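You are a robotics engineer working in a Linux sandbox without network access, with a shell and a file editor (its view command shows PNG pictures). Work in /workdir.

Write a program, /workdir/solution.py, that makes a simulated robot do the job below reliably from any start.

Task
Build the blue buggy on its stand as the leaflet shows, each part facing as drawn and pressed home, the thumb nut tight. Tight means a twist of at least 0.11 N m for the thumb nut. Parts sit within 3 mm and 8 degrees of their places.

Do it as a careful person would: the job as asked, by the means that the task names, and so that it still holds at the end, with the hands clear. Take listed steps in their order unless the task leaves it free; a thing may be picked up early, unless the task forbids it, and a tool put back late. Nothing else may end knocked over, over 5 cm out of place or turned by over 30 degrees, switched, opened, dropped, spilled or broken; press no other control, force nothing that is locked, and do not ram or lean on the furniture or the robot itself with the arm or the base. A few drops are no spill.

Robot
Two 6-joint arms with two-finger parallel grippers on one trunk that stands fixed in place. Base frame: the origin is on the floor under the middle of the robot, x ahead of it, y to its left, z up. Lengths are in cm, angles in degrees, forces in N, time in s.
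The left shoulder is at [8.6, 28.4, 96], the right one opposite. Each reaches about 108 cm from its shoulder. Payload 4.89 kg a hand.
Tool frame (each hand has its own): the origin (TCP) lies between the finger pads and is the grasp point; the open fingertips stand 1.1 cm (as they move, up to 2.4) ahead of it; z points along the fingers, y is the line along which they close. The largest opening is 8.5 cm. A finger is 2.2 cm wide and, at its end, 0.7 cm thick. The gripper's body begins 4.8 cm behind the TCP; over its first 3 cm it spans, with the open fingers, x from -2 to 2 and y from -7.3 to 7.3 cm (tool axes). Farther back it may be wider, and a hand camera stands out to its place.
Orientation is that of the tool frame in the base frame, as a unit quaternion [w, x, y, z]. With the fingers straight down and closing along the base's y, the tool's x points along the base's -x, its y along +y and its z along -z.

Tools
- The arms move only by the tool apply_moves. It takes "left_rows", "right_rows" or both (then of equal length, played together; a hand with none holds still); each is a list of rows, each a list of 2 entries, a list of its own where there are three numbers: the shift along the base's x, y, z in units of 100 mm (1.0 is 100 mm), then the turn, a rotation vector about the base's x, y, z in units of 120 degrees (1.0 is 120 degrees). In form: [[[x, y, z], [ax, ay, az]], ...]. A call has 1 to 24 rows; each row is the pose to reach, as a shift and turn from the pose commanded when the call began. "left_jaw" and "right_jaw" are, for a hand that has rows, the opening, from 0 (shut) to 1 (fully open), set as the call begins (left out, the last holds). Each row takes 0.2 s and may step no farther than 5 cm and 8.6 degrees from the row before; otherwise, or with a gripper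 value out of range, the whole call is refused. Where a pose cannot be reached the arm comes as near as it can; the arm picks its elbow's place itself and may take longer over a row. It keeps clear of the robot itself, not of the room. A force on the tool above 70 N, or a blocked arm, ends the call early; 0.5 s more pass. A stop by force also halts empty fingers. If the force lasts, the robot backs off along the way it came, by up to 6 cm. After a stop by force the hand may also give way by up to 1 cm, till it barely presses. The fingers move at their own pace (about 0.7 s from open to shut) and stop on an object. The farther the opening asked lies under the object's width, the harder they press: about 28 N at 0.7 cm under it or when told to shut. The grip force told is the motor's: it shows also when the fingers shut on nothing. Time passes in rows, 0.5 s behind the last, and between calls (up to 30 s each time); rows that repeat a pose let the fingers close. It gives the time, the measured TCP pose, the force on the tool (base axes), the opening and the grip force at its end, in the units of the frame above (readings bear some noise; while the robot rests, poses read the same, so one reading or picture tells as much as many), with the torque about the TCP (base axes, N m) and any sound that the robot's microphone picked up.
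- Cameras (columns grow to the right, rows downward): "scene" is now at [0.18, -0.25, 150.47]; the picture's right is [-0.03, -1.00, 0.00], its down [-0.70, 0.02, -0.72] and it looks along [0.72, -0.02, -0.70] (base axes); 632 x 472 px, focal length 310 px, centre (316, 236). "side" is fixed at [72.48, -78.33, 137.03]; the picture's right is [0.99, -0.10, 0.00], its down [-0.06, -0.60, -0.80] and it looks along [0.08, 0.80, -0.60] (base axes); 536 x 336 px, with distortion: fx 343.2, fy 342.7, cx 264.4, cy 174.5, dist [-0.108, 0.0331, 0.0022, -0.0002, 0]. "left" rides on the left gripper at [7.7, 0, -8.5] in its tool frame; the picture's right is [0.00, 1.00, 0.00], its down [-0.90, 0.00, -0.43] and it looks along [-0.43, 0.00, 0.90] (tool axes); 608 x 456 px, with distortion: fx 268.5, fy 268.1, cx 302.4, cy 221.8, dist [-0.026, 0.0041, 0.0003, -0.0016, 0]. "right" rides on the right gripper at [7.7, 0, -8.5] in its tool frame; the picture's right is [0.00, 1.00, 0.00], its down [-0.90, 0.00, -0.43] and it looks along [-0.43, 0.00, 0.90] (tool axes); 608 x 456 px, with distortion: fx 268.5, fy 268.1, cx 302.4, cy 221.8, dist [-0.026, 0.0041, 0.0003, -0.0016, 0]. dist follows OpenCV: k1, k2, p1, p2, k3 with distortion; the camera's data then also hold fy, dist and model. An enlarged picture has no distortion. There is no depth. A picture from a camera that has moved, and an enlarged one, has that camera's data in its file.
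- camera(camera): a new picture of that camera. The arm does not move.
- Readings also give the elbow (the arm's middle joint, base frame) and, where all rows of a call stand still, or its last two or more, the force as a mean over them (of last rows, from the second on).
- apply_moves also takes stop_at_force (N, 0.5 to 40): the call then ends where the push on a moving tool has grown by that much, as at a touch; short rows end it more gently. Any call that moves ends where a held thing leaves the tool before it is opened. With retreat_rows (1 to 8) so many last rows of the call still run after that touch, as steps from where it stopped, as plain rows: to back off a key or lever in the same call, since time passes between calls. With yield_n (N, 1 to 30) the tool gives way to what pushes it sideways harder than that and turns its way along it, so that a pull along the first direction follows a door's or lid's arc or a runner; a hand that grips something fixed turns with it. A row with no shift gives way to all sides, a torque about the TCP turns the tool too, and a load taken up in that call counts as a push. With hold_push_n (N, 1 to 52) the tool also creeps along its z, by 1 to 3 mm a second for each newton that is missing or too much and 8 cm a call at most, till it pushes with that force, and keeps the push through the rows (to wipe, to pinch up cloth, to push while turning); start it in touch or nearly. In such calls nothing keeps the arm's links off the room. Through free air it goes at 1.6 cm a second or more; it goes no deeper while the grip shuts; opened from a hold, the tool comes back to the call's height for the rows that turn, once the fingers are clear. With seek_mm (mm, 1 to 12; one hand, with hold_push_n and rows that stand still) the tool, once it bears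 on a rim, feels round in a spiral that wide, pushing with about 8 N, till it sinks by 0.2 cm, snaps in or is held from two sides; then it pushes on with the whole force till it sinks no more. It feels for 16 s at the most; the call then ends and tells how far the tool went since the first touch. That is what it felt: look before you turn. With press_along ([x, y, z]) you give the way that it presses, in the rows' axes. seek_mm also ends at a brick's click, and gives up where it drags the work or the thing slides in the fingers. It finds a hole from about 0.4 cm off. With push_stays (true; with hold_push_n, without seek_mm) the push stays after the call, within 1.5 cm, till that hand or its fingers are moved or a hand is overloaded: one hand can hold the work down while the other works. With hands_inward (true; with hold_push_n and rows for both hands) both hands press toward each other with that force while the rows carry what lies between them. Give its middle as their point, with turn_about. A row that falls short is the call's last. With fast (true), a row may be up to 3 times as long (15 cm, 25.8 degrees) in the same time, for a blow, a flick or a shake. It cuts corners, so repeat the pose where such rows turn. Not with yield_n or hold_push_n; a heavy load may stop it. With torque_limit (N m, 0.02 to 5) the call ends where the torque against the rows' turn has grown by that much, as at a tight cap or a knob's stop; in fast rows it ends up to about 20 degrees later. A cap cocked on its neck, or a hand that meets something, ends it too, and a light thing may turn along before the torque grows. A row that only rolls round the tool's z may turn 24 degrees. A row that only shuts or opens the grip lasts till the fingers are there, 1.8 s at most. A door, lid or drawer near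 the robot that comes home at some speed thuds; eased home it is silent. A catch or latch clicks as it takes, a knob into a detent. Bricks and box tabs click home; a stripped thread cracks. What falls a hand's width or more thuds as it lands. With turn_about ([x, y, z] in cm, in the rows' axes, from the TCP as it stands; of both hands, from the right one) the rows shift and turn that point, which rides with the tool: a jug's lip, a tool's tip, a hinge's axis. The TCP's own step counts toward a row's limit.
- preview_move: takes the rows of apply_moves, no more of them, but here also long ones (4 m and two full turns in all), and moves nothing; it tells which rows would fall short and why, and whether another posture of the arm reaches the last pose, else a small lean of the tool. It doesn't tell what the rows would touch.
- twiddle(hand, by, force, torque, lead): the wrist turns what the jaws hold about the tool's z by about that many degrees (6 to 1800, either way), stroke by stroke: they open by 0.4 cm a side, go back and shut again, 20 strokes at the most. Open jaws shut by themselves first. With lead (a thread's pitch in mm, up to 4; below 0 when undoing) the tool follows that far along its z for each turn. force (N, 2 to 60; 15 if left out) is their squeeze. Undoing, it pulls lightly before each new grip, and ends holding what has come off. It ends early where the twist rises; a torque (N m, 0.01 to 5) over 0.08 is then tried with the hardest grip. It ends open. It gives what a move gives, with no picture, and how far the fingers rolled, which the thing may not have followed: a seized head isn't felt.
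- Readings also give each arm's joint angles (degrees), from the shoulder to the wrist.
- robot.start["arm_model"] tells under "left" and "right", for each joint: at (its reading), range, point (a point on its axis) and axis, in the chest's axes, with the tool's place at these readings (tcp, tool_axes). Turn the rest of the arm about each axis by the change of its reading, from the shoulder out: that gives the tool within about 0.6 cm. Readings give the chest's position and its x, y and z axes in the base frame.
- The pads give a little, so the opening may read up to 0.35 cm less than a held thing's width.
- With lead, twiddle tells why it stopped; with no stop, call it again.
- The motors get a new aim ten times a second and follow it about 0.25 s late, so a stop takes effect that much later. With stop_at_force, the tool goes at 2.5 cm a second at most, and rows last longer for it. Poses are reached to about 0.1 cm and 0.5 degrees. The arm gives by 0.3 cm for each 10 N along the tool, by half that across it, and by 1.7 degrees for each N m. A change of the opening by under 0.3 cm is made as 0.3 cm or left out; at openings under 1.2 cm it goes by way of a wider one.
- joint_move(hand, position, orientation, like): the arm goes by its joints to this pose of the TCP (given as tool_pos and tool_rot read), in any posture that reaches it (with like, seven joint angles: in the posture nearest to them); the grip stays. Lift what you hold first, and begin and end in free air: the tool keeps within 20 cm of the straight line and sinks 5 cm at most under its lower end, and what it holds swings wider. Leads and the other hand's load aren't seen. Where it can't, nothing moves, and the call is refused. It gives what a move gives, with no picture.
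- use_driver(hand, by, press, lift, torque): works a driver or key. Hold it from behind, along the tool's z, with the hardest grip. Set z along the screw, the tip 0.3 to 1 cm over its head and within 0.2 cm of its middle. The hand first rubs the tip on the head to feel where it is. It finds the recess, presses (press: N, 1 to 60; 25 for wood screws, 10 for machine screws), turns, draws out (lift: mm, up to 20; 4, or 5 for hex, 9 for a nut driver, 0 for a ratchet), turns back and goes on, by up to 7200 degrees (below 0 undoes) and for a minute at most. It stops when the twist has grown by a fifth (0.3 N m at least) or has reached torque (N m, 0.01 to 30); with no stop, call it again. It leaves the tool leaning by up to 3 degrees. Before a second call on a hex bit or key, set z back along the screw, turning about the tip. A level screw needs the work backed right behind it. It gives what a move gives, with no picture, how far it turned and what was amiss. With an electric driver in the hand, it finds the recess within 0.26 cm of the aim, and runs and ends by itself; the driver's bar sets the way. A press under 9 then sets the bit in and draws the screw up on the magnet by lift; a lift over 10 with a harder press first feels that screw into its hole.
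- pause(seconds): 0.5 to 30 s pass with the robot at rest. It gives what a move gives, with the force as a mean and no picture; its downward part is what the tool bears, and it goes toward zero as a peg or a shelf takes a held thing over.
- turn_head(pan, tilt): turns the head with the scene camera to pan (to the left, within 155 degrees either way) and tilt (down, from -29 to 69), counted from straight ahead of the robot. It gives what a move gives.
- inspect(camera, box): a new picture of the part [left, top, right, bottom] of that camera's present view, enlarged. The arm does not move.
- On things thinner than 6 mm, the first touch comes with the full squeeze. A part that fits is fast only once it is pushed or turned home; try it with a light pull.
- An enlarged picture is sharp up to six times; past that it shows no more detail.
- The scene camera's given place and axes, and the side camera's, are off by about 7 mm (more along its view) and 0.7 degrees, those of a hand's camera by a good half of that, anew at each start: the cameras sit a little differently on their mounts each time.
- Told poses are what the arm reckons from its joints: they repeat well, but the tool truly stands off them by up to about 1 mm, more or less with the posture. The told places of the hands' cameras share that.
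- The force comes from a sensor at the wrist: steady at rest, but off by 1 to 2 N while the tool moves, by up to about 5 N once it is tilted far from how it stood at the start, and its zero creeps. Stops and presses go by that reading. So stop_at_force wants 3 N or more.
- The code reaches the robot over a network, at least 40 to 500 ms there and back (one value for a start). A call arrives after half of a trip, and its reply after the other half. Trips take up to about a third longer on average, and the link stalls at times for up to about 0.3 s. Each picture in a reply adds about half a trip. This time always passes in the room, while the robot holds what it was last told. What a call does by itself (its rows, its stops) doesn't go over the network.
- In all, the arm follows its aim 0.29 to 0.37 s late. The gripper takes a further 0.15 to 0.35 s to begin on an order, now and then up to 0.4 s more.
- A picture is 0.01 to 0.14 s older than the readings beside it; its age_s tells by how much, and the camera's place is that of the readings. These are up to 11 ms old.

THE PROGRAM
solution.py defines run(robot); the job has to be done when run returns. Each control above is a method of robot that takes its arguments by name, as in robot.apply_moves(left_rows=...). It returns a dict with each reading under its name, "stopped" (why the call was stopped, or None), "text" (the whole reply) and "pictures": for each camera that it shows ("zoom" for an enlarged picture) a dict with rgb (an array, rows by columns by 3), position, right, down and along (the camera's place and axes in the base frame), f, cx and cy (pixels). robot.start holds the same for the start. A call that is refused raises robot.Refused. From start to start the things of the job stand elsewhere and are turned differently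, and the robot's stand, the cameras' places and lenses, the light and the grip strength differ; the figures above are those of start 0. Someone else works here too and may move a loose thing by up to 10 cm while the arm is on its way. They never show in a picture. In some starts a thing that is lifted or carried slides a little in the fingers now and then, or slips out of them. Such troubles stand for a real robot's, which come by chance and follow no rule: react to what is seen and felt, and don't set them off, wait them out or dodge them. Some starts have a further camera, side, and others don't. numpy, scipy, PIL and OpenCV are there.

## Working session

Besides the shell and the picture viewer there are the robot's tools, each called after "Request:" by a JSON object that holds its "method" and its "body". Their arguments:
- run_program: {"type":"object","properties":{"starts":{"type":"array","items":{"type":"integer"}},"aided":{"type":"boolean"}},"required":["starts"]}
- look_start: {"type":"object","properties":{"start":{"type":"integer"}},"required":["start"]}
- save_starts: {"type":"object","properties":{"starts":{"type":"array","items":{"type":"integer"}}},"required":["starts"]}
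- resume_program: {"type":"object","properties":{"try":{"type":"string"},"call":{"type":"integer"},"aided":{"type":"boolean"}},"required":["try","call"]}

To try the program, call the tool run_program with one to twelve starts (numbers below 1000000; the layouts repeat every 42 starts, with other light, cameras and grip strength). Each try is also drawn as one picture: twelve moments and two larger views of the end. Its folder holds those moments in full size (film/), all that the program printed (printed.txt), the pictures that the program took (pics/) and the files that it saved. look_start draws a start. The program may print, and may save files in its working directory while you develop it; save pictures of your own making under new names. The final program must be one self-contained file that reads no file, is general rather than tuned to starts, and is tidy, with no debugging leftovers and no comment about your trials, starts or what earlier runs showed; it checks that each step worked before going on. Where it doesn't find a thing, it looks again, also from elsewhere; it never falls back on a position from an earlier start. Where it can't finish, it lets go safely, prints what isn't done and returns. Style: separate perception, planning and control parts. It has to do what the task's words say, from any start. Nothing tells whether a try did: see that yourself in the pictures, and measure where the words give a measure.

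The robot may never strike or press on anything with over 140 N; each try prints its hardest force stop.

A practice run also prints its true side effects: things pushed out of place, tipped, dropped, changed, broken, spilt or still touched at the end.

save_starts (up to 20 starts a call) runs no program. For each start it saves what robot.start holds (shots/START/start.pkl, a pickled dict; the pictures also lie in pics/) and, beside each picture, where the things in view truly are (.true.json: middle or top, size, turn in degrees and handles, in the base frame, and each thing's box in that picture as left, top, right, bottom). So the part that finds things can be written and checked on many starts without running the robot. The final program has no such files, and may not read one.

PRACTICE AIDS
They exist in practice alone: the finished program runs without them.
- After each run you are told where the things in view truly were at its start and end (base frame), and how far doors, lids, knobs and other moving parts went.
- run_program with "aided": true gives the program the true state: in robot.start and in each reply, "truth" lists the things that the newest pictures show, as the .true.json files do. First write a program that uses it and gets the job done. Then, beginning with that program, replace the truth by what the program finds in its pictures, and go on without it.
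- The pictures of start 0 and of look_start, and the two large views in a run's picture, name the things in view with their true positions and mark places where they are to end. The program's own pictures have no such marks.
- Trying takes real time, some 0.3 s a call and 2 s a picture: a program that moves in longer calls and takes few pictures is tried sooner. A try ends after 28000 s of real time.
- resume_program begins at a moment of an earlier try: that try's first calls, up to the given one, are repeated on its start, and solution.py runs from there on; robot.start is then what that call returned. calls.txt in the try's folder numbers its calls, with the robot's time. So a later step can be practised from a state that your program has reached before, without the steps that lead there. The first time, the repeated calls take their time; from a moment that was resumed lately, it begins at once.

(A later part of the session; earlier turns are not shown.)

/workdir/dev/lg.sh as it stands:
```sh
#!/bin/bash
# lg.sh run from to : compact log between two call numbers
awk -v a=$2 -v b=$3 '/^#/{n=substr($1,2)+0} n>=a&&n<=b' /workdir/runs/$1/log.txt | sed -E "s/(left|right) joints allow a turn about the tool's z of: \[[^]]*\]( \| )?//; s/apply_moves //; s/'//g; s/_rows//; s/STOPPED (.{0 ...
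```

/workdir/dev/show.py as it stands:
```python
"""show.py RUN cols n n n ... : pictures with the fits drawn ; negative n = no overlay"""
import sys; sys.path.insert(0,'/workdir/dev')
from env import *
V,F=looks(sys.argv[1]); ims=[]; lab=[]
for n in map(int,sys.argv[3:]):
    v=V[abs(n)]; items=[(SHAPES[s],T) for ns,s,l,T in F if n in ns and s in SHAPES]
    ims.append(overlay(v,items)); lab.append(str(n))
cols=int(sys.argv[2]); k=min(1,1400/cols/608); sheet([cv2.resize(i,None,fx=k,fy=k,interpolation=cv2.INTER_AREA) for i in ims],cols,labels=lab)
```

Request:
{"method": "run_program", "body": {"starts": [16,20,22,26,27,42,43,45,49,50,53,61]}}

```text
start 16: the program ran to its end; ended at 1550 s after 701 calls; force stops 0; side effects: none; picture: runs/021_start16/film.png
truly, at the start (base frame, cm): gear motor middle [86.3, 20.0, 75.7], turned 176.0 degrees; gear motor middle [84.7, -31.0, 75.7], turned 12.0 degrees; motor clamp middle [71.3, 17.5, 75.8], turned -89.0 degrees; buggy wheel middle [86.5, 9.6, 77.4], turned 5.0 degrees; head lamp middle [67.4, 5.3, 75.0], turned 172.0 degrees; buggy wheel middle [83.4, -20.6, 77.4], turned 12.0 degrees; head lamp middle [84.2, -16.9, 75.3], turned -77.0 degrees; thumb nut middle [70.3, -22.6, 75.3], turned -177.0 degrees; orange battery pack middle [87.1, -24.5, 75.5], turned -4.0 degrees; kit controller middle [78.6, 19.1, 76.2], turned -89.0 degrees; driver shield middle [96.1, -27.5, 75.1], turned -86.0 degrees; distance sensor middle [76.3, 5.5, 75.3], turned -174.0 degrees; plug-in receiver middle [80.9, -27.1, 75.3], turned -72.0 degrees; chassis parts card middle [79.5, 14.1, 75.1], turned -89.0 degrees; power parts card middle [77.1, -26.1, 74.8], turned -82.0 degrees; buggy chassis middle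 [78.3, -5.0, 79.8], turned -90.0 degrees
truly, at the end (base frame, cm): gear motor middle [81.2, -0.7, 79.8], turned 101.0 degrees; gear motor middle [81.2, -9.4, 79.8], turned 80.0 degrees; motor clamp middle [82.2, -5.0, 81.3], turned 90.0 degrees; buggy wheel middle [83.3, 1.2, 79.8], turned -180.0 degrees; head lamp middle [69.7, -1.3, 80.3], turned -91.0 degrees; buggy wheel middle [83.3, -11.3, 79.8], turned 0.0 degrees; head lamp middle [69.7, -8.9, 80.3], turned -92.0 degrees; thumb nut middle [82.2, -5.1, 82.5], turned 79.0 degrees; orange battery pack middle [86.6, -5.0, 80.1], turned -90.0 degrees; kit controller middle [74.6, -5.0, 80.0], turned -90.0 degrees; driver shield middle [74.6, -5.1, 81.0], turned -90.0 degrees; distance sensor middle [69.3, -5.1, 80.4], turned -90.0 degrees; plug-in receiver middle [78.8, -5.1, 80.4], turned -88.0 degrees
[432] receiver: it has slipped out of the fingers
[566] right lamp: it doesn't show where it was
[600] left lamp: it doesn't show where it was
[701] The buggy is built.
calls 701 pictures 198 real 2368

start 20: the program ran to its end; ended at 2188 s after 974 calls; force stops 0; side effects: none; picture: runs/021_start20/film.png
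truly, at the start (base frame, cm): gear motor middle [86.3, 19.8, 75.7], turned 177.0 degrees; gear motor middle [85.9, -30.9, 75.7], turned 2.0 degrees; motor clamp middle [71.3, 16.9, 75.8], turned -88.0 degrees; buggy wheel middle [86.8, 9.5, 77.4], turned 7.0 degrees; head lamp middle [66.7, 4.8, 74.7], turned -72.0 degrees; buggy wheel middle [86.0, -20.5, 77.4], turned 4.0 degrees; head lamp middle [77.9, -13.7, 74.7], turned 155.0 degrees; thumb nut middle [67.8, -24.0, 75.3], turned 138.0 degrees; orange battery pack middle [68.3, -17.6, 75.5], turned 85.0 degrees; kit controller middle [78.6, 18.8, 76.2], turned -88.0 degrees; driver shield middle [77.5, -37.7, 75.1], turned -117.0 degrees; distance sensor middle [78.5, 9.2, 76.6], turned -88.0 degrees; plug-in receiver middle [67.0, -37.5, 74.7], turned -130.0 degrees; chassis parts card middle [79.6, 13.7, 75.1], turned -88.0 degrees; power parts card middle [79.0, -25.0, 74.8], turned -90.0 degrees; buggy chassis middle [78.3, -5.0, 79.8], turned -90.0 degrees
truly, at the end (base frame, cm): gear motor middle [81.2, -0.6, 79.8], turned 100.0 degrees; gear motor middle [81.2, -9.4, 79.8], turned 80.0 degrees; motor clamp middle [82.2, -5.0, 81.3], turned -90.0 degrees; buggy wheel middle [83.3, 1.2, 79.8], turned 180.0 degrees; head lamp middle [69.7, -1.1, 80.3], turned -92.0 degrees; buggy wheel middle [83.3, -11.3, 79.8], turned 0.0 degrees; head lamp middle [76.6, -12.0, 74.7], turned 157.0 degrees; thumb nut middle [82.2, -5.0, 82.5], turned 53.0 degrees; orange battery pack middle [86.6, -5.0, 80.1], turned -91.0 degrees; kit controller middle [74.6, -4.9, 80.0], turned -90.0 degrees; driver shield middle [74.6, -5.0, 81.0], turned -90.0 degrees; distance sensor middle [69.3, -4.9, 80.4], turned -90.0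 degrees; plug-in receiver middle [80.5, -4.7, 79.4], turned -90.0 degrees
[496] receiver: it doesn't show in its place
[504] receiver: the fingers can't get at it
[514] receiver: the fingers can't get at it
[523] receiver: the fingers can't get at it
[532] receiver: the fingers can't get at it
[541] receiver: the fingers can't get at it
[550] receiver: the fingers can't get at it
[560] receiver: the fingers can't get at it
[569] receiver: the fingers can't get at it
[569] GAVE UP the receiver couldn't be put on
[601] right lamp: the fingers can't get at it
[613] right lamp: the fingers can't get at it
[625] right lamp: the fingers can't get at it
[637] right lamp: the fingers can't get at it
[650] right lamp: the fingers can't get at it
[662] right lamp: the fingers can't get at it
[675] right lamp: the fingers can't get at it
[687] right lamp: the fingers can't get at it
[699] right lamp: the fingers can't get at it
[699] GAVE UP the right lamp couldn't be put on
[764] receiver: the fingers can't get at it
[774] receiver: the fingers can't get at it
[783] receiver: the fingers can't get at it
[793] receiver: the fingers can't get at it
[802] receiver: the fingers can't get at it
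[819] receiver: the fingers shut on something of another width
[828] receiver: the fingers can't get at it
[837] receiver: the fingers can't get at it
[847] receiver: the fingers can't get at it
[847] GAVE UP the receiver couldn't be put on
[869] right lamp: the fingers can't get at it
[882] right lamp: the fingers can't get at it
[894] right lamp: the fingers can't get at it
[907] right lamp: the fingers can't get at it
[921] right lamp: the fingers can't get at it
[933] right lamp: the fingers can't get at it
[945] right lamp: the fingers can't get at it
[958] right lamp: the fingers can't get at it
[971] right lamp: the fingers can't get at it
[971] GAVE UP the right lamp couldn't be put on
[974] Not done: receiver, right lamp.
calls 974 pictures 246 real 3132

start 22: the program ran to its end; ended at 1464 s after 611 calls; force stops 0; side effects: none; picture: runs/021_start22/film.png
truly, at the start (base frame, cm): gear motor middle [90.9, 20.9, 75.7], turned 174.0 degrees; gear motor middle [90.9, -30.9, 75.7], turned 2.0 degrees; motor clamp middle [75.8, 18.5, 75.8], turned -90.0 degrees; buggy wheel middle [91.0, 10.5, 77.4], turned 5.0 degrees; head lamp middle [96.8, 20.1, 74.7], turned 89.0 degrees; buggy wheel middle [91.0, -20.5, 77.4], turned 4.0 degrees; head lamp middle [71.5, -16.7, 74.8], turned 153.0 degrees; thumb nut middle [84.9, -22.9, 75.3], turned -40.0 degrees; orange battery pack middle [90.8, -16.1, 75.5], turned 12.0 degrees; kit controller middle [83.2, 20.1, 76.2], turned -90.0 degrees; driver shield middle [83.2, -30.2, 76.1], turned -90.0 degrees; distance sensor middle [87.9, 4.2, 74.7], turned 11.0 degrees; plug-in receiver middle [97.1, -37.4, 74.7], turned 140.0 degrees; chassis parts card middle [84.0, 15.0, 75.1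], turned -90.0 degrees
truly, at the end (base frame, cm): gear motor middle [86.3, -0.7, 79.8], turned 101.0 degrees; gear motor middle [86.3, -9.4, 79.8], turned 80.0 degrees; motor clamp middle [87.2, -5.1, 81.3], turned 90.0 degrees; buggy wheel middle [88.3, 1.1, 79.8], turned -180.0 degrees; head lamp middle [74.8, -1.3, 80.3], turned -90.0 degrees; buggy wheel middle [88.4, -11.3, 79.8], turned 177.0 degrees; head lamp middle [74.8, -8.9, 80.3], turned -90.0 degrees; thumb nut middle [87.3, -5.1, 82.5], turned 103.0 degrees; orange battery pack middle [91.7, -5.0, 80.1], turned -90.0 degrees; kit controller middle [79.7, -5.0, 80.0], turned -90.0 degrees; driver shield middle [79.6, -5.1, 81.0], turned -90.0 degrees; distance sensor middle [74.4, -5.2, 80.4], turned -90.0 degrees; plug-in receiver middle [83.9, -5.1, 80.4], turned -89.0 degrees
[447] distance sensor: it doesn't show where it was
[611] The buggy is built.
calls 611 pictures 167 real 2159

start 26: the program ran to its end; ended at 1731 s after 621 calls; force stops 0; side effects: none; picture: runs/021_start26/film.png
truly, at the start (base frame, cm): gear motor middle [91.4, 31.2, 75.7], turned 172.0 degrees; gear motor middle [90.9, -20.9, 75.7], turned 5.0 degrees; motor clamp middle [76.2, 29.5, 75.8], turned -93.0 degrees; buggy wheel middle [91.0, 20.8, 77.4], turned 2.0 degrees; head lamp middle [97.2, 35.4, 74.7], turned 78.0 degrees; buggy wheel middle [91.0, -10.5, 77.4], turned 5.0 degrees; head lamp middle [75.2, -10.4, 75.3], turned -177.0 degrees; thumb nut middle [71.7, -14.8, 74.8], turned -176.0 degrees; orange battery pack middle [92.0, -16.2, 75.5], turned -3.0 degrees; kit controller middle [83.7, 30.8, 76.2], turned -93.0 degrees; driver shield middle [88.4, -27.8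, 75.1], turned -89.0 degrees; distance sensor middle [80.5, 17.6, 75.3], turned -30.0 degrees; plug-in receiver middle [99.1, -25.3, 74.7], turned 162.0 degrees; chassis parts card middle [84.2, 25.6, 75.1], turned -93.0 degrees; buggy chassis middle [83.3, 5.0, 79.8], turned -90.0 degrees
truly, at the end (base frame, cm): gear motor middle [86.3, 9.5, 79.8], turned 98.0 degrees; gear motor middle [86.2, 0.8, 79.8], turned -89.0 degrees; motor clamp middle [87.2, 5.1, 81.3], turned 90.0 degrees; buggy wheel middle [88.4, 11.3, 79.8], turned 180.0 degrees; head lamp middle [74.8, 9.0, 80.3], turned -90.0 degrees; buggy wheel middle [88.3, -1.0, 79.8], turned 0.0 degrees; head lamp middle [74.8, 1.4, 80.3], turned -90.0 degrees; thumb nut middle [87.2, 5.1, 82.4], turned 167.0 degrees; orange battery pack middle [91.6, 5.1, 80.1], turned -90.0 degrees; kit controller middle [79.6, 5.3, 80.0], turned -90.0 degrees; driver shield middle [79.6, 5.2, 81.0], turned -89.0 degrees; distance sensor middle [74.4, 5.2, 80.4], turned -90.0 degrees; plug-in receiver middle [83.8, 5.2, 80.4], turned -90.0 degrees
[496] right lamp: the fingers can't get at it
[508] right lamp: the fingers can't get at it
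[621] The buggy is built.
calls 621 pictures 167 real 2535

start 27: the program ran to its end; ended at 1749 s after 761 calls; force stops 0; side effects: none; picture: runs/021_start27/film.png
truly, at the start (base frame, cm): gear motor middle [83.0, 24.6, 75.7], turned 178.0 degrees; gear motor middle [85.8, -26.0, 75.7], turned 3.0 degrees; motor clamp middle [68.0, 21.5, 75.8], turned -87.0 degrees; buggy wheel middle [83.5, 14.2, 77.4], turned 7.0 degrees; head lamp middle [65.9, 9.2, 75.3], turned -167.0 degrees; buggy wheel middle [86.0, -15.6, 77.4], turned 4.0 degrees; head lamp middle [70.2, -20.6, 75.3], turned -84.0 degrees; thumb nut middle [74.4, -18.1, 75.3], turned 174.0 degrees; orange battery pack middle [78.5, -15.2, 76.0], turned -91.0 degrees; kit controller middle [75.3, 23.5, 76.2], turned -87.0 degrees; driver shield middle [95.5, -25.3, 75.1], turned 138.0 degrees; distance sensor middle [75.3, 11.7, 75.7], turned 7.0 degrees; plug-in receiver middle [72.0, -28.7, 75.3], turned 44.0 degrees; power parts card middle [79.0, -20.0, 74.8], turned -91.0 degrees; buggy chassis middle [78.3, 0.0, 79.8], turned -90.0 degrees; chassis parts card middle [76.4, 18.4, 75.1], turned -87.0 degrees
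truly, at the end (base frame, cm): gear motor middle [81.3, 4.7, 79.8], turned 124.0 degrees; gear motor middle [81.4, -4.1, 79.8], turned 56.0 degrees; motor clamp middle [82.3, 0.3, 81.3], turned 91.0 degrees; buggy wheel middle [83.4, 6.5, 79.8], turned -180.0 degrees; head lamp middle [69.8, 4.0, 80.3], turned -89.0 degrees; buggy wheel middle [83.5, -5.9, 79.8], turned 0.0 degrees; head lamp middle [69.9, -3.6, 80.3], turned -89.0 degrees; thumb nut middle [82.3, 0.3, 82.4], turned 53.0 degrees; orange battery pack middle [86.7, 0.3, 80.1], turned -89.0 degrees; kit controller middle [74.7, 0.3, 80.0], turned -89.0 degrees; driver shield middle [74.7, 0.2, 81.0], turned -90.0 degrees; distance sensor middle [69.5, 0.1, 80.4], turned -86.0 degrees; plug-in receiver middle [78.9, 0.3, 80.4], turned -90.0 degrees
[578] left lamp: the left arm fell short (None)
[615] left lamp: it has shifted in the fingers
[690] left lamp: it has shifted in the fingers
[761] The buggy is built.
calls 761 pictures 212 real 2765

start 42: the program ran to its end; ended at 1350 s after 651 calls; force stops 0; side effects: none; picture: runs/021_start42/film.png
truly, at the start (base frame, cm): gear motor middle [85.5, 25.8, 75.7], turned 174.0 degrees; gear motor middle [85.9, -25.9, 75.7], turned 2.0 degrees; motor clamp middle [70.4, 23.7, 75.8], turned -91.0 degrees; buggy wheel middle [85.4, 15.4, 77.4], turned 4.0 degrees; head lamp middle [69.9, 30.9, 74.9], turned -2.0 degrees; buggy wheel middle [86.0, -15.5, 77.4], turned 4.0 degrees; head lamp middle [68.2, -11.3, 75.3], turned -56.0 degrees; thumb nut middle [67.7, -16.4, 75.3], turned 20.0 degrees; orange battery pack middle [74.7, -13.5, 75.5], turned 152.0 degrees; kit controller middle [77.8, 25.2, 76.2], turned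 -91.0 degrees; driver shield middle [67.4, -35.1, 75.1], turned 78.0 degrees; distance sensor middle [79.5, 10.7, 75.3], turned -103.0 degrees; plug-in receiver middle [80.2, -30.4, 75.2], turned 0.0 degrees; power parts card middle [79.0, -20.0, 74.8], turned -90.0 degrees
truly, at the end (base frame, cm): gear motor middle [81.2, 4.3, 79.8], turned 100.0 degrees; gear motor middle [81.2, -4.4, 79.8], turned 80.0 degrees; motor clamp middle [82.2, -0.1, 81.3], turned 90.0 degrees; buggy wheel middle [83.3, 6.1, 79.8], turned 180.0 degrees; head lamp middle [69.7, 3.7, 80.3], turned -90.0 degrees; buggy wheel middle [83.3, -6.3, 79.8], turned 0.0 degrees; head lamp middle [69.7, -3.9, 80.3], turned -90.0 degrees; thumb nut middle [82.2, -0.1, 82.5], turned -161.0 degrees; orange battery pack middle [86.6, -0.1, 80.1], turned -90.0 degrees; kit controller middle [74.6, 0.0, 80.0], turned -90.0 degrees; driver shield middle [74.6, -0.1, 81.0], turned -90.0 degrees; distance sensor middle [69.3, -0.1, 80.4], turned -91.0 degrees; plug-in receiver middle [78.8, -0.1, 80.4], turned -90.0 degrees
[651] The buggy is built.
calls 651 pictures 184 real 2102

start 43: the program ran to its end; ended at 1380 s after 609 calls; force stops 0; side effects: none; picture: runs/021_start43/film.png
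truly, at the start (base frame, cm): gear motor middle [85.9, 25.9, 75.7], turned 175.0 degrees; gear motor middle [86.2, -25.8, 75.7], turned 3.0 degrees; motor clamp middle [70.8, 23.5, 75.8], turned -90.0 degrees; buggy wheel middle [86.0, 15.5, 77.4], turned 5.0 degrees; head lamp middle [91.3, 12.0, 74.8], turned 20.0 degrees; buggy wheel middle [86.2, -15.4, 77.4], turned 5.0 degrees; head lamp middle [65.5, -13.3, 74.7], turned 108.0 degrees; thumb nut middle [79.6, -19.6, 75.3], turned 127.0 degrees; orange battery pack middle [76.2, -13.3, 75.5], turned 159.0 degrees; kit controller middle [78.2, 25.1, 76.2], turned -90.0 degrees; driver shield middle [77.3, -31.9, 75.1], turned -100.0 degrees; distance sensor middle [75.7, 13.7, 75.5], turned -82.0 degrees; plug-in receiver middle [87.9, -33.6, 74.7], turned 8.0 degrees; chassis parts card middle [79.0, 20.0, 75.1], turned -90.0 degrees; buggy chassis middle [78.3, 0.0, 79.8], turned -90.0 degrees; power parts card middle [79.3, -20.0, 74.8], turned -89.0 degrees
truly, at the end (base frame, cm): gear motor middle [81.4, 4.3, 79.8], turned 100.0 degrees; gear motor middle [81.3, -4.4, 79.8], turned 79.0 degrees; motor clamp middle [82.3, -0.1, 81.3], turned 90.0 degrees; buggy wheel middle [83.5, 6.1, 79.8], turned 180.0 degrees; head lamp middle [69.9, 3.8, 80.3], turned -90.0 degrees; buggy wheel middle [83.4, -6.3, 79.8], turned 0.0 degrees; head lamp middle [69.8, -3.8, 80.3], turned -90.0 degrees; thumb nut middle [82.3, -0.1, 82.5], turned -1.0 degrees; orange battery pack middle [86.7, -0.1, 80.1], turned -90.0 degrees; kit controller middle [74.7, 0.1, 80.0], turned -90.0 degrees; driver shield middle [74.7, 0.0, 81.0], turned -91.0 degrees; distance sensor middle [69.4, 0.0, 80.4], turned -89.0 degrees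; plug-in receiver middle [78.9, 0.0, 80.4], turned -89.0 degrees
[609] The buggy is built.
calls 609 pictures 165 real 2138

start 45: the program ran to its end; ended at 1423 s after 553 calls; force stops 0; side effects: none; picture: runs/021_start45/film.png
truly, at the start (base frame, cm): gear motor middle [85.2, 20.3, 75.7], turned 171.0 degrees; gear motor middle [85.9, -30.9, 75.7], turned 4.0 degrees; motor clamp middle [70.0, 18.9, 75.8], turned -94.0 degrees; buggy wheel middle [84.7, 9.9, 77.4], turned 1.0 degrees; head lamp middle [64.4, 17.2, 74.7], turned 138.0 degrees; buggy wheel middle [86.0, -20.5, 77.4], turned 4.0 degrees; head lamp middle [68.8, -20.5, 75.3], turned -179.0 degrees; thumb nut middle [91.2, -14.9, 74.8], turned 151.0 degrees; orange battery pack middle [80.7, -24.7, 75.5], turned -88.0 degrees; kit controller middle [77.5, 20.0, 76.2], turned -94.0 degrees; driver shield middle [70.5, -37.2, 75.1], turned -114.0 degrees; distance sensor middle [76.4, 10.5, 76.6], turned -94.0 degrees; plug-in receiver middle [91.2, -37.6, 74.7], turned -124.0 degrees; power parts card middle [79.0, -25.0, 74.8], turned -90.0 degrees; buggy chassis middle [78.3, -5.0, 79.8], turned -90.0 degrees; build stand middle [79.0, -5.0, 76.5], turned -90.0 degrees
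truly, at the end (base frame, cm): gear motor middle [81.2, -0.6, 79.8], turned 100.0 degrees; gear motor middle [81.2, -9.4, 79.8], turned 80.0 degrees; motor clamp middle [82.2, -5.0, 81.3], turned 90.0 degrees; buggy wheel middle [83.3, 1.2, 79.8], turned 180.0 degrees; head lamp middle [69.8, -1.2, 80.3], turned -90.0 degrees; buggy wheel middle [83.3, -11.2, 79.8], turned 15.0 degrees; head lamp middle [69.8, -8.8, 80.3], turned -91.0 degrees; thumb nut middle [82.2, -5.0, 82.5], turned 51.0 degrees; orange battery pack middle [86.6, -5.0, 80.1], turned -91.0 degrees; kit controller middle [74.6, -4.9, 80.0], turned -91.0 degrees; driver shield middle [74.6, -5.0, 81.0], turned -91.0 degrees; distance sensor middle [69.4, -5.0, 80.4], turned -91.0 degrees; plug-in receiver middle [78.8, -5.0, 80.4], turned -90.0 degrees
[553] The buggy is built.
calls 553 pictures 154 real 2140

start 49: the program ran to its end; ended at 1466 s after 640 calls; force stops 0; side effects: none; picture: runs/021_start49/film.png
truly, at the start (base frame, cm): gear motor middle [83.9, 25.3, 75.7], turned 177.0 degrees; gear motor middle [85.9, -25.9, 75.7], turned 3.0 degrees; motor clamp middle [68.9, 22.4, 75.8], turned -88.0 degrees; buggy wheel middle [84.3, 14.9, 77.4], turned 6.0 degrees; head lamp middle [70.9, 11.1, 75.3], turned 43.0 degrees; buggy wheel middle [86.0, -15.5, 77.4], turned 4.0 degrees; head lamp middle [66.4, -17.4, 74.7], turned -152.0 degrees; thumb nut middle [74.4, -8.1, 75.1], turned -3.0 degrees; orange battery pack middle [78.5, -15.2, 76.0], turned -90.0 degrees; kit controller middle [76.2, 24.2, 76.2], turned -88.0 degrees; driver shield middle [75.1, -34.8, 75.1], turned -172.0 degrees; distance sensor middle [85.0, 9.8, 75.3], turned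 163.0 degrees; plug-in receiver middle [92.0, -25.3, 74.7], turned 55.0 degrees; chassis parts card middle [77.2, 19.2, 75.1], turned -88.0 degrees; power parts card middle [79.0, -20.0, 74.8], turned -90.0 degrees; buggy chassis middle [78.3, 0.0, 79.8], turned -90.0 degrees
truly, at the end (base frame, cm): gear motor middle [81.1, 4.3, 79.8], turned 101.0 degrees; gear motor middle [81.2, -4.5, 79.8], turned 80.0 degrees; motor clamp middle [82.2, -0.1, 81.3], turned -90.0 degrees; buggy wheel middle [83.2, 6.1, 79.8], turned -180.0 degrees; head lamp middle [69.7, 3.6, 80.3], turned -90.0 degrees; buggy wheel middle [83.3, -6.3, 79.8], turned 0.0 degrees; head lamp middle [69.8, -4.0, 80.3], turned -90.0 degrees; thumb nut middle [82.2, -0.1, 82.5], turned -159.0 degrees; orange battery pack middle [86.6, -0.1, 80.1], turned -90.0 degrees; kit controller middle [74.6, 0.0, 80.0], turned -90.0 degrees; driver shield middle [74.6, -0.1, 81.0], turned -89.0 degrees; distance sensor middle [69.4, -0.2, 80.4], turned -89.0 degrees; plug-in receiver middle [78.8, -0.1, 80.4], turned -89.0 degrees
[563] left lamp: the fingers can't get at it
[573] left lamp: the fingers can't get at it
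[640] The buggy is built.
calls 640 pictures 171 real 2307

start 50: the program ran to its end; ended at 1474 s after 608 calls; force stops 0; side effects: none; picture: runs/021_start50/film.png
truly, at the start (base frame, cm): gear motor middle [87.5, 26.0, 75.7], turned 172.0 degrees; gear motor middle [85.9, -25.9, 75.7], turned 4.0 degrees; motor clamp middle [72.3, 24.5, 75.8], turned -93.0 degrees; buggy wheel middle [87.0, 15.6, 77.4], turned 1.0 degrees; head lamp middle [69.1, 12.2, 75.3], turned 34.0 degrees; buggy wheel middle [86.0, -15.5, 77.4], turned 4.0 degrees; head lamp middle [68.8, -8.2, 74.9], turned 96.0 degrees; thumb nut middle [76.9, -21.1, 75.3], turned 14.0 degrees; orange battery pack middle [67.6, -18.4, 75.5], turned -168.0 degrees; kit controller middle [79.8, 25.6, 76.2], turned -93.0 degrees; driver shield middle [83.4, -34.6, 75.1], turned -21.0 degrees; distance sensor middle [80.1, 13.6, 75.3], turned -130.0 degrees; plug-in receiver middle [89.4, -31.8, 74.7], turned 86.0 degrees; chassis parts card middle [80.3, 20.5, 75.1], turned -93.0 degrees; buggy chassis middle [78.3, 0.0, 79.8], turned -90.0 degrees; build stand middle [79.0, 0.0, 76.5], turned -90.0 degrees
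truly, at the end (base frame, cm): gear motor middle [81.3, 4.4, 79.8], turned 100.0 degrees; gear motor middle [81.3, -4.4, 79.8], turned 80.0 degrees; motor clamp middle [82.3, 0.0, 81.3], turned -90.0 degrees; buggy wheel middle [83.4, 6.2, 79.8], turned 180.0 degrees; head lamp middle [69.8, 3.8, 80.3], turned -90.0 degrees; buggy wheel middle [83.4, -6.2, 79.8], turned 0.0 degrees; head lamp middle [69.8, -3.8, 80.3], turned -90.0 degrees; thumb nut middle [82.3, 0.0, 82.5], turned 83.0 degrees; orange battery pack middle [86.7, 0.0, 80.1], turned -90.0 degrees; kit controller middle [74.7, 0.1, 80.0], turned -90.0 degrees; driver shield middle [74.7, 0.0, 81.0], turned -90.0 degrees; distance sensor middle [69.4, 0.0, 80.4], turned -90.0 degrees; plug-in receiver middle [78.9, 0.0, 80.4], turned -91.0 degrees
[301] driver shield: it doesn't show where it was
[512] right lamp: it has slipped out of the fingers
[608] The buggy is built.
calls 608 pictures 168 real 2229

start 53: the program ran to its end; ended at 1976 s after 742 calls; force stops 0; side effects: none; picture: runs/021_start53/film.png
truly, at the start (base frame, cm): gear motor middle [88.4, 31.3, 75.7], turned 169.0 degrees; gear motor middle [90.9, -20.9, 75.7], turned 2.0 degrees; motor clamp middle [73.1, 30.5, 75.8], turned -96.0 degrees; buggy wheel middle [87.4, 20.9, 77.4], turned -1.0 degrees; head lamp middle [73.7, 19.3, 75.3], turned 60.0 degrees; buggy wheel middle [91.0, -10.5, 77.4], turned 4.0 degrees; head lamp middle [73.9, -3.1, 74.7], turned 86.0 degrees; thumb nut middle [94.4, -14.4, 75.3], turned 96.0 degrees; orange battery pack middle [93.9, -4.6, 75.5], turned 168.0 degrees; kit controller middle [80.6, 31.3, 76.2], turned -96.0 degrees; driver shield middle [73.9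, -26.4, 75.1], turned 82.0 degrees; distance sensor middle [87.7, 26.0, 75.3], turned -152.0 degrees; plug-in receiver middle [92.3, -27.0, 74.7], turned -171.0 degrees; chassis parts card middle [80.9, 26.1, 75.1], turned -96.0 degrees; power parts card middle [84.0, -15.0, 74.8], turned -90.0 degrees; buggy chassis middle [83.3, 5.0, 79.8], turned -90.0 degrees
truly, at the end (base frame, cm): gear motor middle [86.3, 9.3, 79.8], turned 100.0 degrees; gear motor middle [86.3, 0.5, 79.8], turned 80.0 degrees; motor clamp middle [87.3, 4.9, 81.3], turned -90.0 degrees; buggy wheel middle [88.4, 11.1, 79.8], turned -180.0 degrees; head lamp middle [74.8, 8.7, 80.3], turned -89.0 degrees; buggy wheel middle [88.4, -1.3, 79.8], turned 0.0 degrees; head lamp middle [74.8, 1.1, 80.3], turned -90.0 degrees; thumb nut middle [87.3, 4.9, 82.5], turned 84.0 degrees; orange battery pack middle [91.7, 4.9, 80.1], turned -90.0 degrees; kit controller middle [79.7, 5.0, 80.0], turned -90.0 degrees; driver shield middle [79.7, 4.9, 81.0], turned -90.0 degrees; distance sensor middle [74.4, 4.9, 80.4], turned -90.0 degrees; plug-in receiver middle [83.9, 4.9, 80.4], turned -90.0 degrees
[321] driver shield: it has slipped out of the fingers
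[343] driver shield: the right arm fell short (stopped in row 5 (right hand): the held thing left the tool; the commanded pose is now the measured one)
[634] left lamp: the fingers can't get at it
[650] left lamp: it doesn't show in the fingers
[742] The buggy is built.
calls 742 pictures 199 real 2800

start 61: the program ran to its end; ended at 1919 s after 726 calls; force stops 0; side effects: none; picture: runs/021_start61/film.png
truly, at the start (base frame, cm): gear motor middle [87.7, 25.9, 75.7], turned 166.0 degrees; gear motor middle [87.9, -27.0, 75.7], turned -1.0 degrees; motor clamp middle [72.4, 25.7, 75.8], turned -98.0 degrees; buggy wheel middle [86.3, 15.6, 77.4], turned -4.0 degrees; head lamp middle [93.0, 15.3, 74.7], turned -16.0 degrees; buggy wheel middle [89.0, -16.7, 77.4], turned -1.0 degrees; head lamp middle [76.4, -8.8, 74.7], turned 9.0 degrees; thumb nut middle [77.5, -13.7, 75.3], turned -90.0 degrees; orange battery pack middle [81.4, -20.5, 75.5], turned 158.0 degrees; kit controller middle [80.0, 26.2, 76.2], turned -98.0 degrees; driver shield middle [87.5, -32.5, 75.3], turned -169.0 degrees; distance sensor middle [77.9, 14.4, 75.7], turned 28.0 degrees; plug-in receiver middle [77.3, -32.0, 74.7], turned 125.0 degrees; chassis parts card middle [80.0, 21.1, 75.1], turned -98.0 degrees; buggy chassis middle [78.3, 0.0, 79.8], turned -90.0 degrees
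truly, at the end (base frame, cm): gear motor middle [81.3, 4.3, 79.8], turned 100.0 degrees; gear motor middle [81.4, -4.4, 79.8], turned 80.0 degrees; motor clamp middle [82.3, -0.1, 81.3], turned 90.0 degrees; buggy wheel middle [83.3, 6.2, 79.8], turned 2.0 degrees; head lamp middle [69.8, 3.7, 80.3], turned -89.0 degrees; buggy wheel middle [83.5, -6.3, 79.8], turned 0.0 degrees; head lamp middle [69.9, -3.9, 80.3], turned -89.0 degrees; thumb nut middle [82.3, -0.1, 82.5], turned 86.0 degrees; orange battery pack middle [86.7, 0.0, 80.1], turned -90.0 degrees; kit controller middle [74.7, 0.0, 80.0], turned -90.0 degrees; driver shield middle [74.7, -0.1, 81.0], turned -90.0 degrees; distance sensor middle [69.5, -0.1, 80.4], turned -89.0 degrees; plug-in receiver middle [78.9, 0.0, 80.4], turned -90.0 degrees
[487] right lamp: the fingers can't get at it
[501] right lamp: the fingers can't get at it
[514] right lamp: the fingers can't get at it
[526] right lamp: the fingers can't get at it
[538] right lamp: the fingers can't get at it
[551] right lamp: the fingers can't get at it
[563] right lamp: the fingers can't get at it
[575] right lamp: the fingers can't get at it
[587] right lamp: the fingers can't get at it
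[587] GAVE UP the right lamp couldn't be put on
[680] right lamp: the fingers can't get at it
[692] right lamp: the fingers can't get at it
[726] The buggy is built.
calls 726 pictures 186 real 2725
```

```bash
cd /workdir; dev/lg.sh 021_start20 470 505 190 | cut -c1-190
```

```text
#470 1036.5 {right: 1, right_jaw: 0.0} -> [70.26, -23.35, 77.2] F[-0.6, -0.4, 3.8] gap 2.59  
#471 1038.2 {right: 5} -> [70.2, -23.43, 80.69] F[-0.8, -0.8, 2.5] gap 2.59  
#472 None inspect {camera: right, box: [239, 202, 362, 294]}  
   FIT find_in_hand receiver [472] e0.81 p0.25 n197 [ 72.2  -25.29  78.81] up [-1.   -0.02 -0.05] [ 0.18 -0.07  0.09 -1.13 -1.13 -0.16]
   PLACE slot=True [78.87 -4.99 80.82] up [-0. -0.  1.] tilt 39
#473 1040.4 {right: 2} -> [70.17, -23.47, 86.66] F[-0.9, -0.2, 2.0] gap 2.59  
#474 1043.5 {right: 12} -> [72.82, -16.03, 86.68] F[-0.3, -0.8, 2.1] gap 2.59  
#475 1046.5 {right: 12} -> [75.53, -8.75, 86.68] F[0.4, -1.2, 2.3] gap 2.59  
#476 1048.6 {right: 7} -> [76.94, -4.88, 86.68] F[0.3, -1.7, 1.7] gap 2.59  
#477 1050.1 {right: 2, stop_at_force: 10} -> [76.9, -4.88, 84.76] F[0.5, -1.3, 2.1] gap 2.59  
#478 None inspect {camera: right, box: [241, 204, 363, 296]}  
   FIT find_in_hand receiver [478] e0.78 p0.48 n197 [78.97 -4.96 82.1 ] up [0.01 0.   1.  ] [ 0.   -0.02  0.01  0.01 -0.28  0.06]
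#479 None inspect {camera: right, box: [215, 189, 391, 321]}  
   FIT find_in_hand receiver [479] e0.79 p0.46 n197 [78.96 -4.97 82.11] up [0.02 0.   1.  ] [ 0.   -0.    0.01 -0.01 -0.28  0.05]
   FIT _line_up chassis [479] e0.48 p0.54 n103 [78.49 -4.93 80.53] up [ 0. -0.  1.] [ 0.11  0.06 -0.   -0.   -0.    0.01]
#480 1052.2 {right: 2} -> [76.99, -4.89, 83.93] F[0.6, -1.8, 2.3] gap 2.59  
#481 1054.4 {right: 8, stop_at_force: 4} -> [76.99, -4.8, 83.53] F[0.8, -1.1, 2.8] gap 2.59 STOPPED stopped in row 8 (right hand): force
PRINT receiver left 0.46
#482 1056.1 {right: 6, stop_at_force: 8} -> [77.03, -4.79, 83.53] F[1.4, -0.6, 2.9] gap 2.59 STOPPED stopped in row 6 (right hand): force
PRINT receiver left after push 0.46
#483 1060.2 {right: 2, hold_push_n: 8, press_along: [-0.0, -0.0, -1.0], seek_mm: 2} -> [77.17, -4.85, 82.69] F[-0.1, -1.5, 3.3] gap 2.59 STOPPED stopped in row 2 (right hand): it sank and be
PRINT receiver left after seek -0.38
#484 1064.4 {stop_at_force: 12, right: 24} -> [77.16, -4.85, 82.68] F[0.8, -1.6, 3.5] gap 2.59 STOPPED stopped in row 18 (right hand): force
PRINT receiver force 12 False left -0.39
#485 1068.7 {stop_at_force: 16, right: 24} -> [77.15, -4.85, 82.66] F[1.0, -1.7, 2.8] gap 2.59 STOPPED stopped in row 19 (right hand): force
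PRINT receiver force 16 False left -0.41
#486 1073.4 {stop_at_force: 20, right: 24} -> [77.15, -4.83, 82.64] F[1.8, -1.4, 2.7] gap 2.59 STOPPED stopped in row 21 (right hand): force
PRINT receiver force 20 False left -0.43
#487 1079.1 {stop_at_force: 25, right: 24} -> [77.25, -4.79, 82.33] F[1.5, -1.1, 4.1] gap 2.59 STOPPED stopped in row 24 (right hand): force
PRINT receiver force 25 False left -0.74
#488 None inspect {camera: right, box: [232, 197, 373, 302]}  
   FIT find_in_hand receiver [488] e0.73 p0.41 n196 [79.4  -4.88 79.73] up [0.02 0.01 1.  ] [ 0.04 -0.03  0.01  0.05 -0.04 -0.02]
   MISFIT receiver [-0.66  0.41  1.53] [ 0.4   0.05 -0.66  0.56 -1.42 -0.07]
#489 1080.9 {right: 1, right_jaw: 0.4} -> [77.13, -4.81, 82.25] F[1.0, -1.7, 2.3] gap 3.36  
#490 1082.5 {right: 5} -> [77.14, -4.79, 85.67] F[0.8, -1.7, 1.7] gap 3.39  
#491 1084.8 {right: 7, right_jaw: 1.0} -> [80.7, -5.6, 92.16] F[1.0, 0.0, 0.5] gap 8.51  
#492 None inspect {camera: right, box: [236, 168, 368, 267]}  
#493 1088.3 {right: 13, right_jaw: 1.0} -> [78.72, -3.84, 91.79] F[1.1, -0.9, 0.1] gap 8.51  
#494 1091.7 {right: 13} -> [76.66, -2.16, 91.51] F[0.7, 0.0, -0.1] gap 8.51  
#495 1093.0 {right: 3} -> [76.24, -1.83, 91.4] F[0.2, -0.1, -0.1] gap 8.51  
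#496 None inspect {camera: right, box: [235, 167, 368, 266]}  
   FIT track_chassis chassis [492, 496] e0.56 p0.58 n422 [78.37 -4.89 80.64] up [-0.  0.  1.] [-0.01  0.11  0.1   0.23  0.07  0.05]
   FIT _check receiver [492, 496] e0.33 p0.14 n535 [79.31 -4.86 79.56] up [-0.    0.09  1.  ] [-0.08 -0.01 -0.17  4.33  1.65  2.08]
   FIT _check receiver [492, 496] e0.31 p0.22 n552 [78.84 -4.89 80.66] up [ 0.03 -0.03  1.  ] [-0.04  0.02  0.16 -2.12 -1.63  0.66]
PRINT receiver: it doesnt show in its place
== locate receiver
#497 1094.5 {right: 1, right_jaw: 1.0} -> [76.24, -1.83, 91.41] F[0.4, 0.0, -0.1] gap 8.51  
#498 None inspect {camera: right, box: [250, 178, 353, 255]}  
#499 1097.8 {right: 12, right_jaw: 1.0} -> [78.39, -6.71, 91.45] F[0.9, 0.2, 0.5] gap 8.51  
#500 1099.9 {right: 7} -> [79.39, -9.26, 91.44] F[1.2, -0.2, -0.6] gap 8.51  
#501 None inspect {camera: right, box: [250, 178, 353, 255]}  
   FIT find_near receiver [498, 501] e0.53 p0.73 n558 [80.58 -4.69 79.68] up [0.77 0.48 0.42] [  1.58   0.2   -0.3   79.96  24.6  130.37]
#502 1105.0 {right: 12, right_jaw: 1.0} -> [81.87, -4.91, 92.07] F[0.6, -0.6, 0.6] gap 8.51  
#503 1105.9 {right: 1} -> [81.97, -4.7, 92.06] F[1.0, -0.6, 0.1] gap 8.51  
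#504 None inspect {camera: right, box: [250, 178, 353, 255]}  
   FIT find_near receiver [498, 501, 504] e0.51 p0.66 n608 [80.59 -4.68 79.64] up [0.76 0.49 0.42] [ 0.01  0.01 -0.04 -0.75 -0.28 -0.72]
   MISFIT receiver [ -0.76   1.75 153.86] [  2.1    0.33  -1.    80.86  25.3  128.44]
   PICK receiver None
PRINT receiver: the fingers cant get at it
== locate receiver
#505 1115.6 {right: 12, right_jaw: 1.0} -> [79.5, -7.35, 91.59] F[1.3, -0.8, -0.3] gap 8.51  
```

```bash
cd /workdir; python3 dev/show.py 021_start20 3 478 479 488 -492 -496 501; dev/lg.sh 021_start20 483 483 400; grep -n "def receiver_solids" -A14 src/10_kit.py; grep -n "^class Slot" -A45 src/10_kit.py
```

```text
#483 1060.2 {right: 2, hold_push_n: 8, press_along: [-0.0, -0.0, -1.0], seek_mm: 2} -> [77.17, -4.85, 82.69] F[-0.1, -1.5, 3.3] gap 2.59 STOPPED stopped in row 2 (right hand): it sank and bears again, or is held from two sides; the commanded pose is now the measured one the right tool went since the first touch: [0.17, -0.04, -0.83]
PRINT receiver left after seek -0.38
155:def receiver_solids():
156-    return [box(about(0, 0.69), about(0, 1.29), about(0, 0.745), 'black', 0.08),
157-            box(about(0, 0.12), about(0, 0.765), (-1, -0.745), 'black'),
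158-            box(about(0, 0.555), about(0, 1.1), decal(0.745), 'white'),
159-            *pin_row(0, 6, (-1.6, -1))]
160-
161-
162-def sensor_solids():
163-    solids = [box(about(0, 0.08), about(0, 2.25), about(0, 1.045), 'teal'),
164-              box((0.08, 0.275), about(0, 1.7), about(0, 0.695), 'black'),
165-              box(about(0, 0.125), about(0, 0.505), (-1.3, -1.045), 'black'),
166-              *pin_row(0, 4, (-1.9, -1.3))]
167-    for centre in ((-1.3, 0), (1.3, 0)):
168-        solids += [disc(0, centre, 0.795, (-1.19, -0.08), 'silver'),
169-                   disc(0, centre, 0.645, decal(-1.19, -1), 'black')]
292:class Slot:
293-    """A place on the chassis, and the part for it.
294-
295-    The part goes in along the way: loosely for the lead-in, then closely for the depth. Over the
296-    last of that, the bite, it has to be pressed till it snaps, or screwed on with a pitch (mm).
297-    It comes with the card on one side, in a holder at a known pose on it, or loose.
298-    """
299-    name: str
300-    kind: Kind
301-    place: np.ndarray
302-    depth: float
303-    bite: float
304-    side: str
305-    holder: np.ndarray = None
306-    way: np.ndarray = field(default_factory=lambda: -Z)
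307-    pitch: float = 0.0
308-    lead_in: float = 0.0
309-
310-    @property
311-    def sideways(self):
312-        return self.way[2] == 0
313-
314-    @property
315-    def snaps(self):
316-        return self.bite > 0 and not self.pitch
317-
318-    @property
319-    def hover(self):
320-        """How far from home the part is held to be lined up."""
321-        return self.depth + self.lead_in + 1.1
322-
323-    @property
324-    def mouth(self):
325-        """How far from home the part is at most once it has entered."""
326-        return self.depth - 0.17
327-
328-
329-OVER = turn(X, 180)
330-SLOTS = [
331-    Slot('right motor', MOTOR, pose((5.01, -3.75, 1.1)), 0.68, 0, 'right', pose((9, -5.25, 1.7))),
332-    Slot('left motor', MOTOR, pose((5.01, 3.75, 1.1), OVER), 0.68, 0, 'left',
333-         pose((9, 5.25, 1.7), OVER)),
334-    Slot('motor clamp', CLAMP, pose((3.9, 0, 2.6)), 0.68, 0, 'left', pose((-8.2, 3.5, 1.8)),
335-         lead_in=1.12),
336-    Slot('thumb nut', NUT, pose((3.9, 0, 4)), 1.0, 0.38, 'right', pitch=0.8),
337-    Slot('right wheel', WHEEL, pose((5.01, -6.24, 1.1)), 0.65, 0.15, 'right',
```

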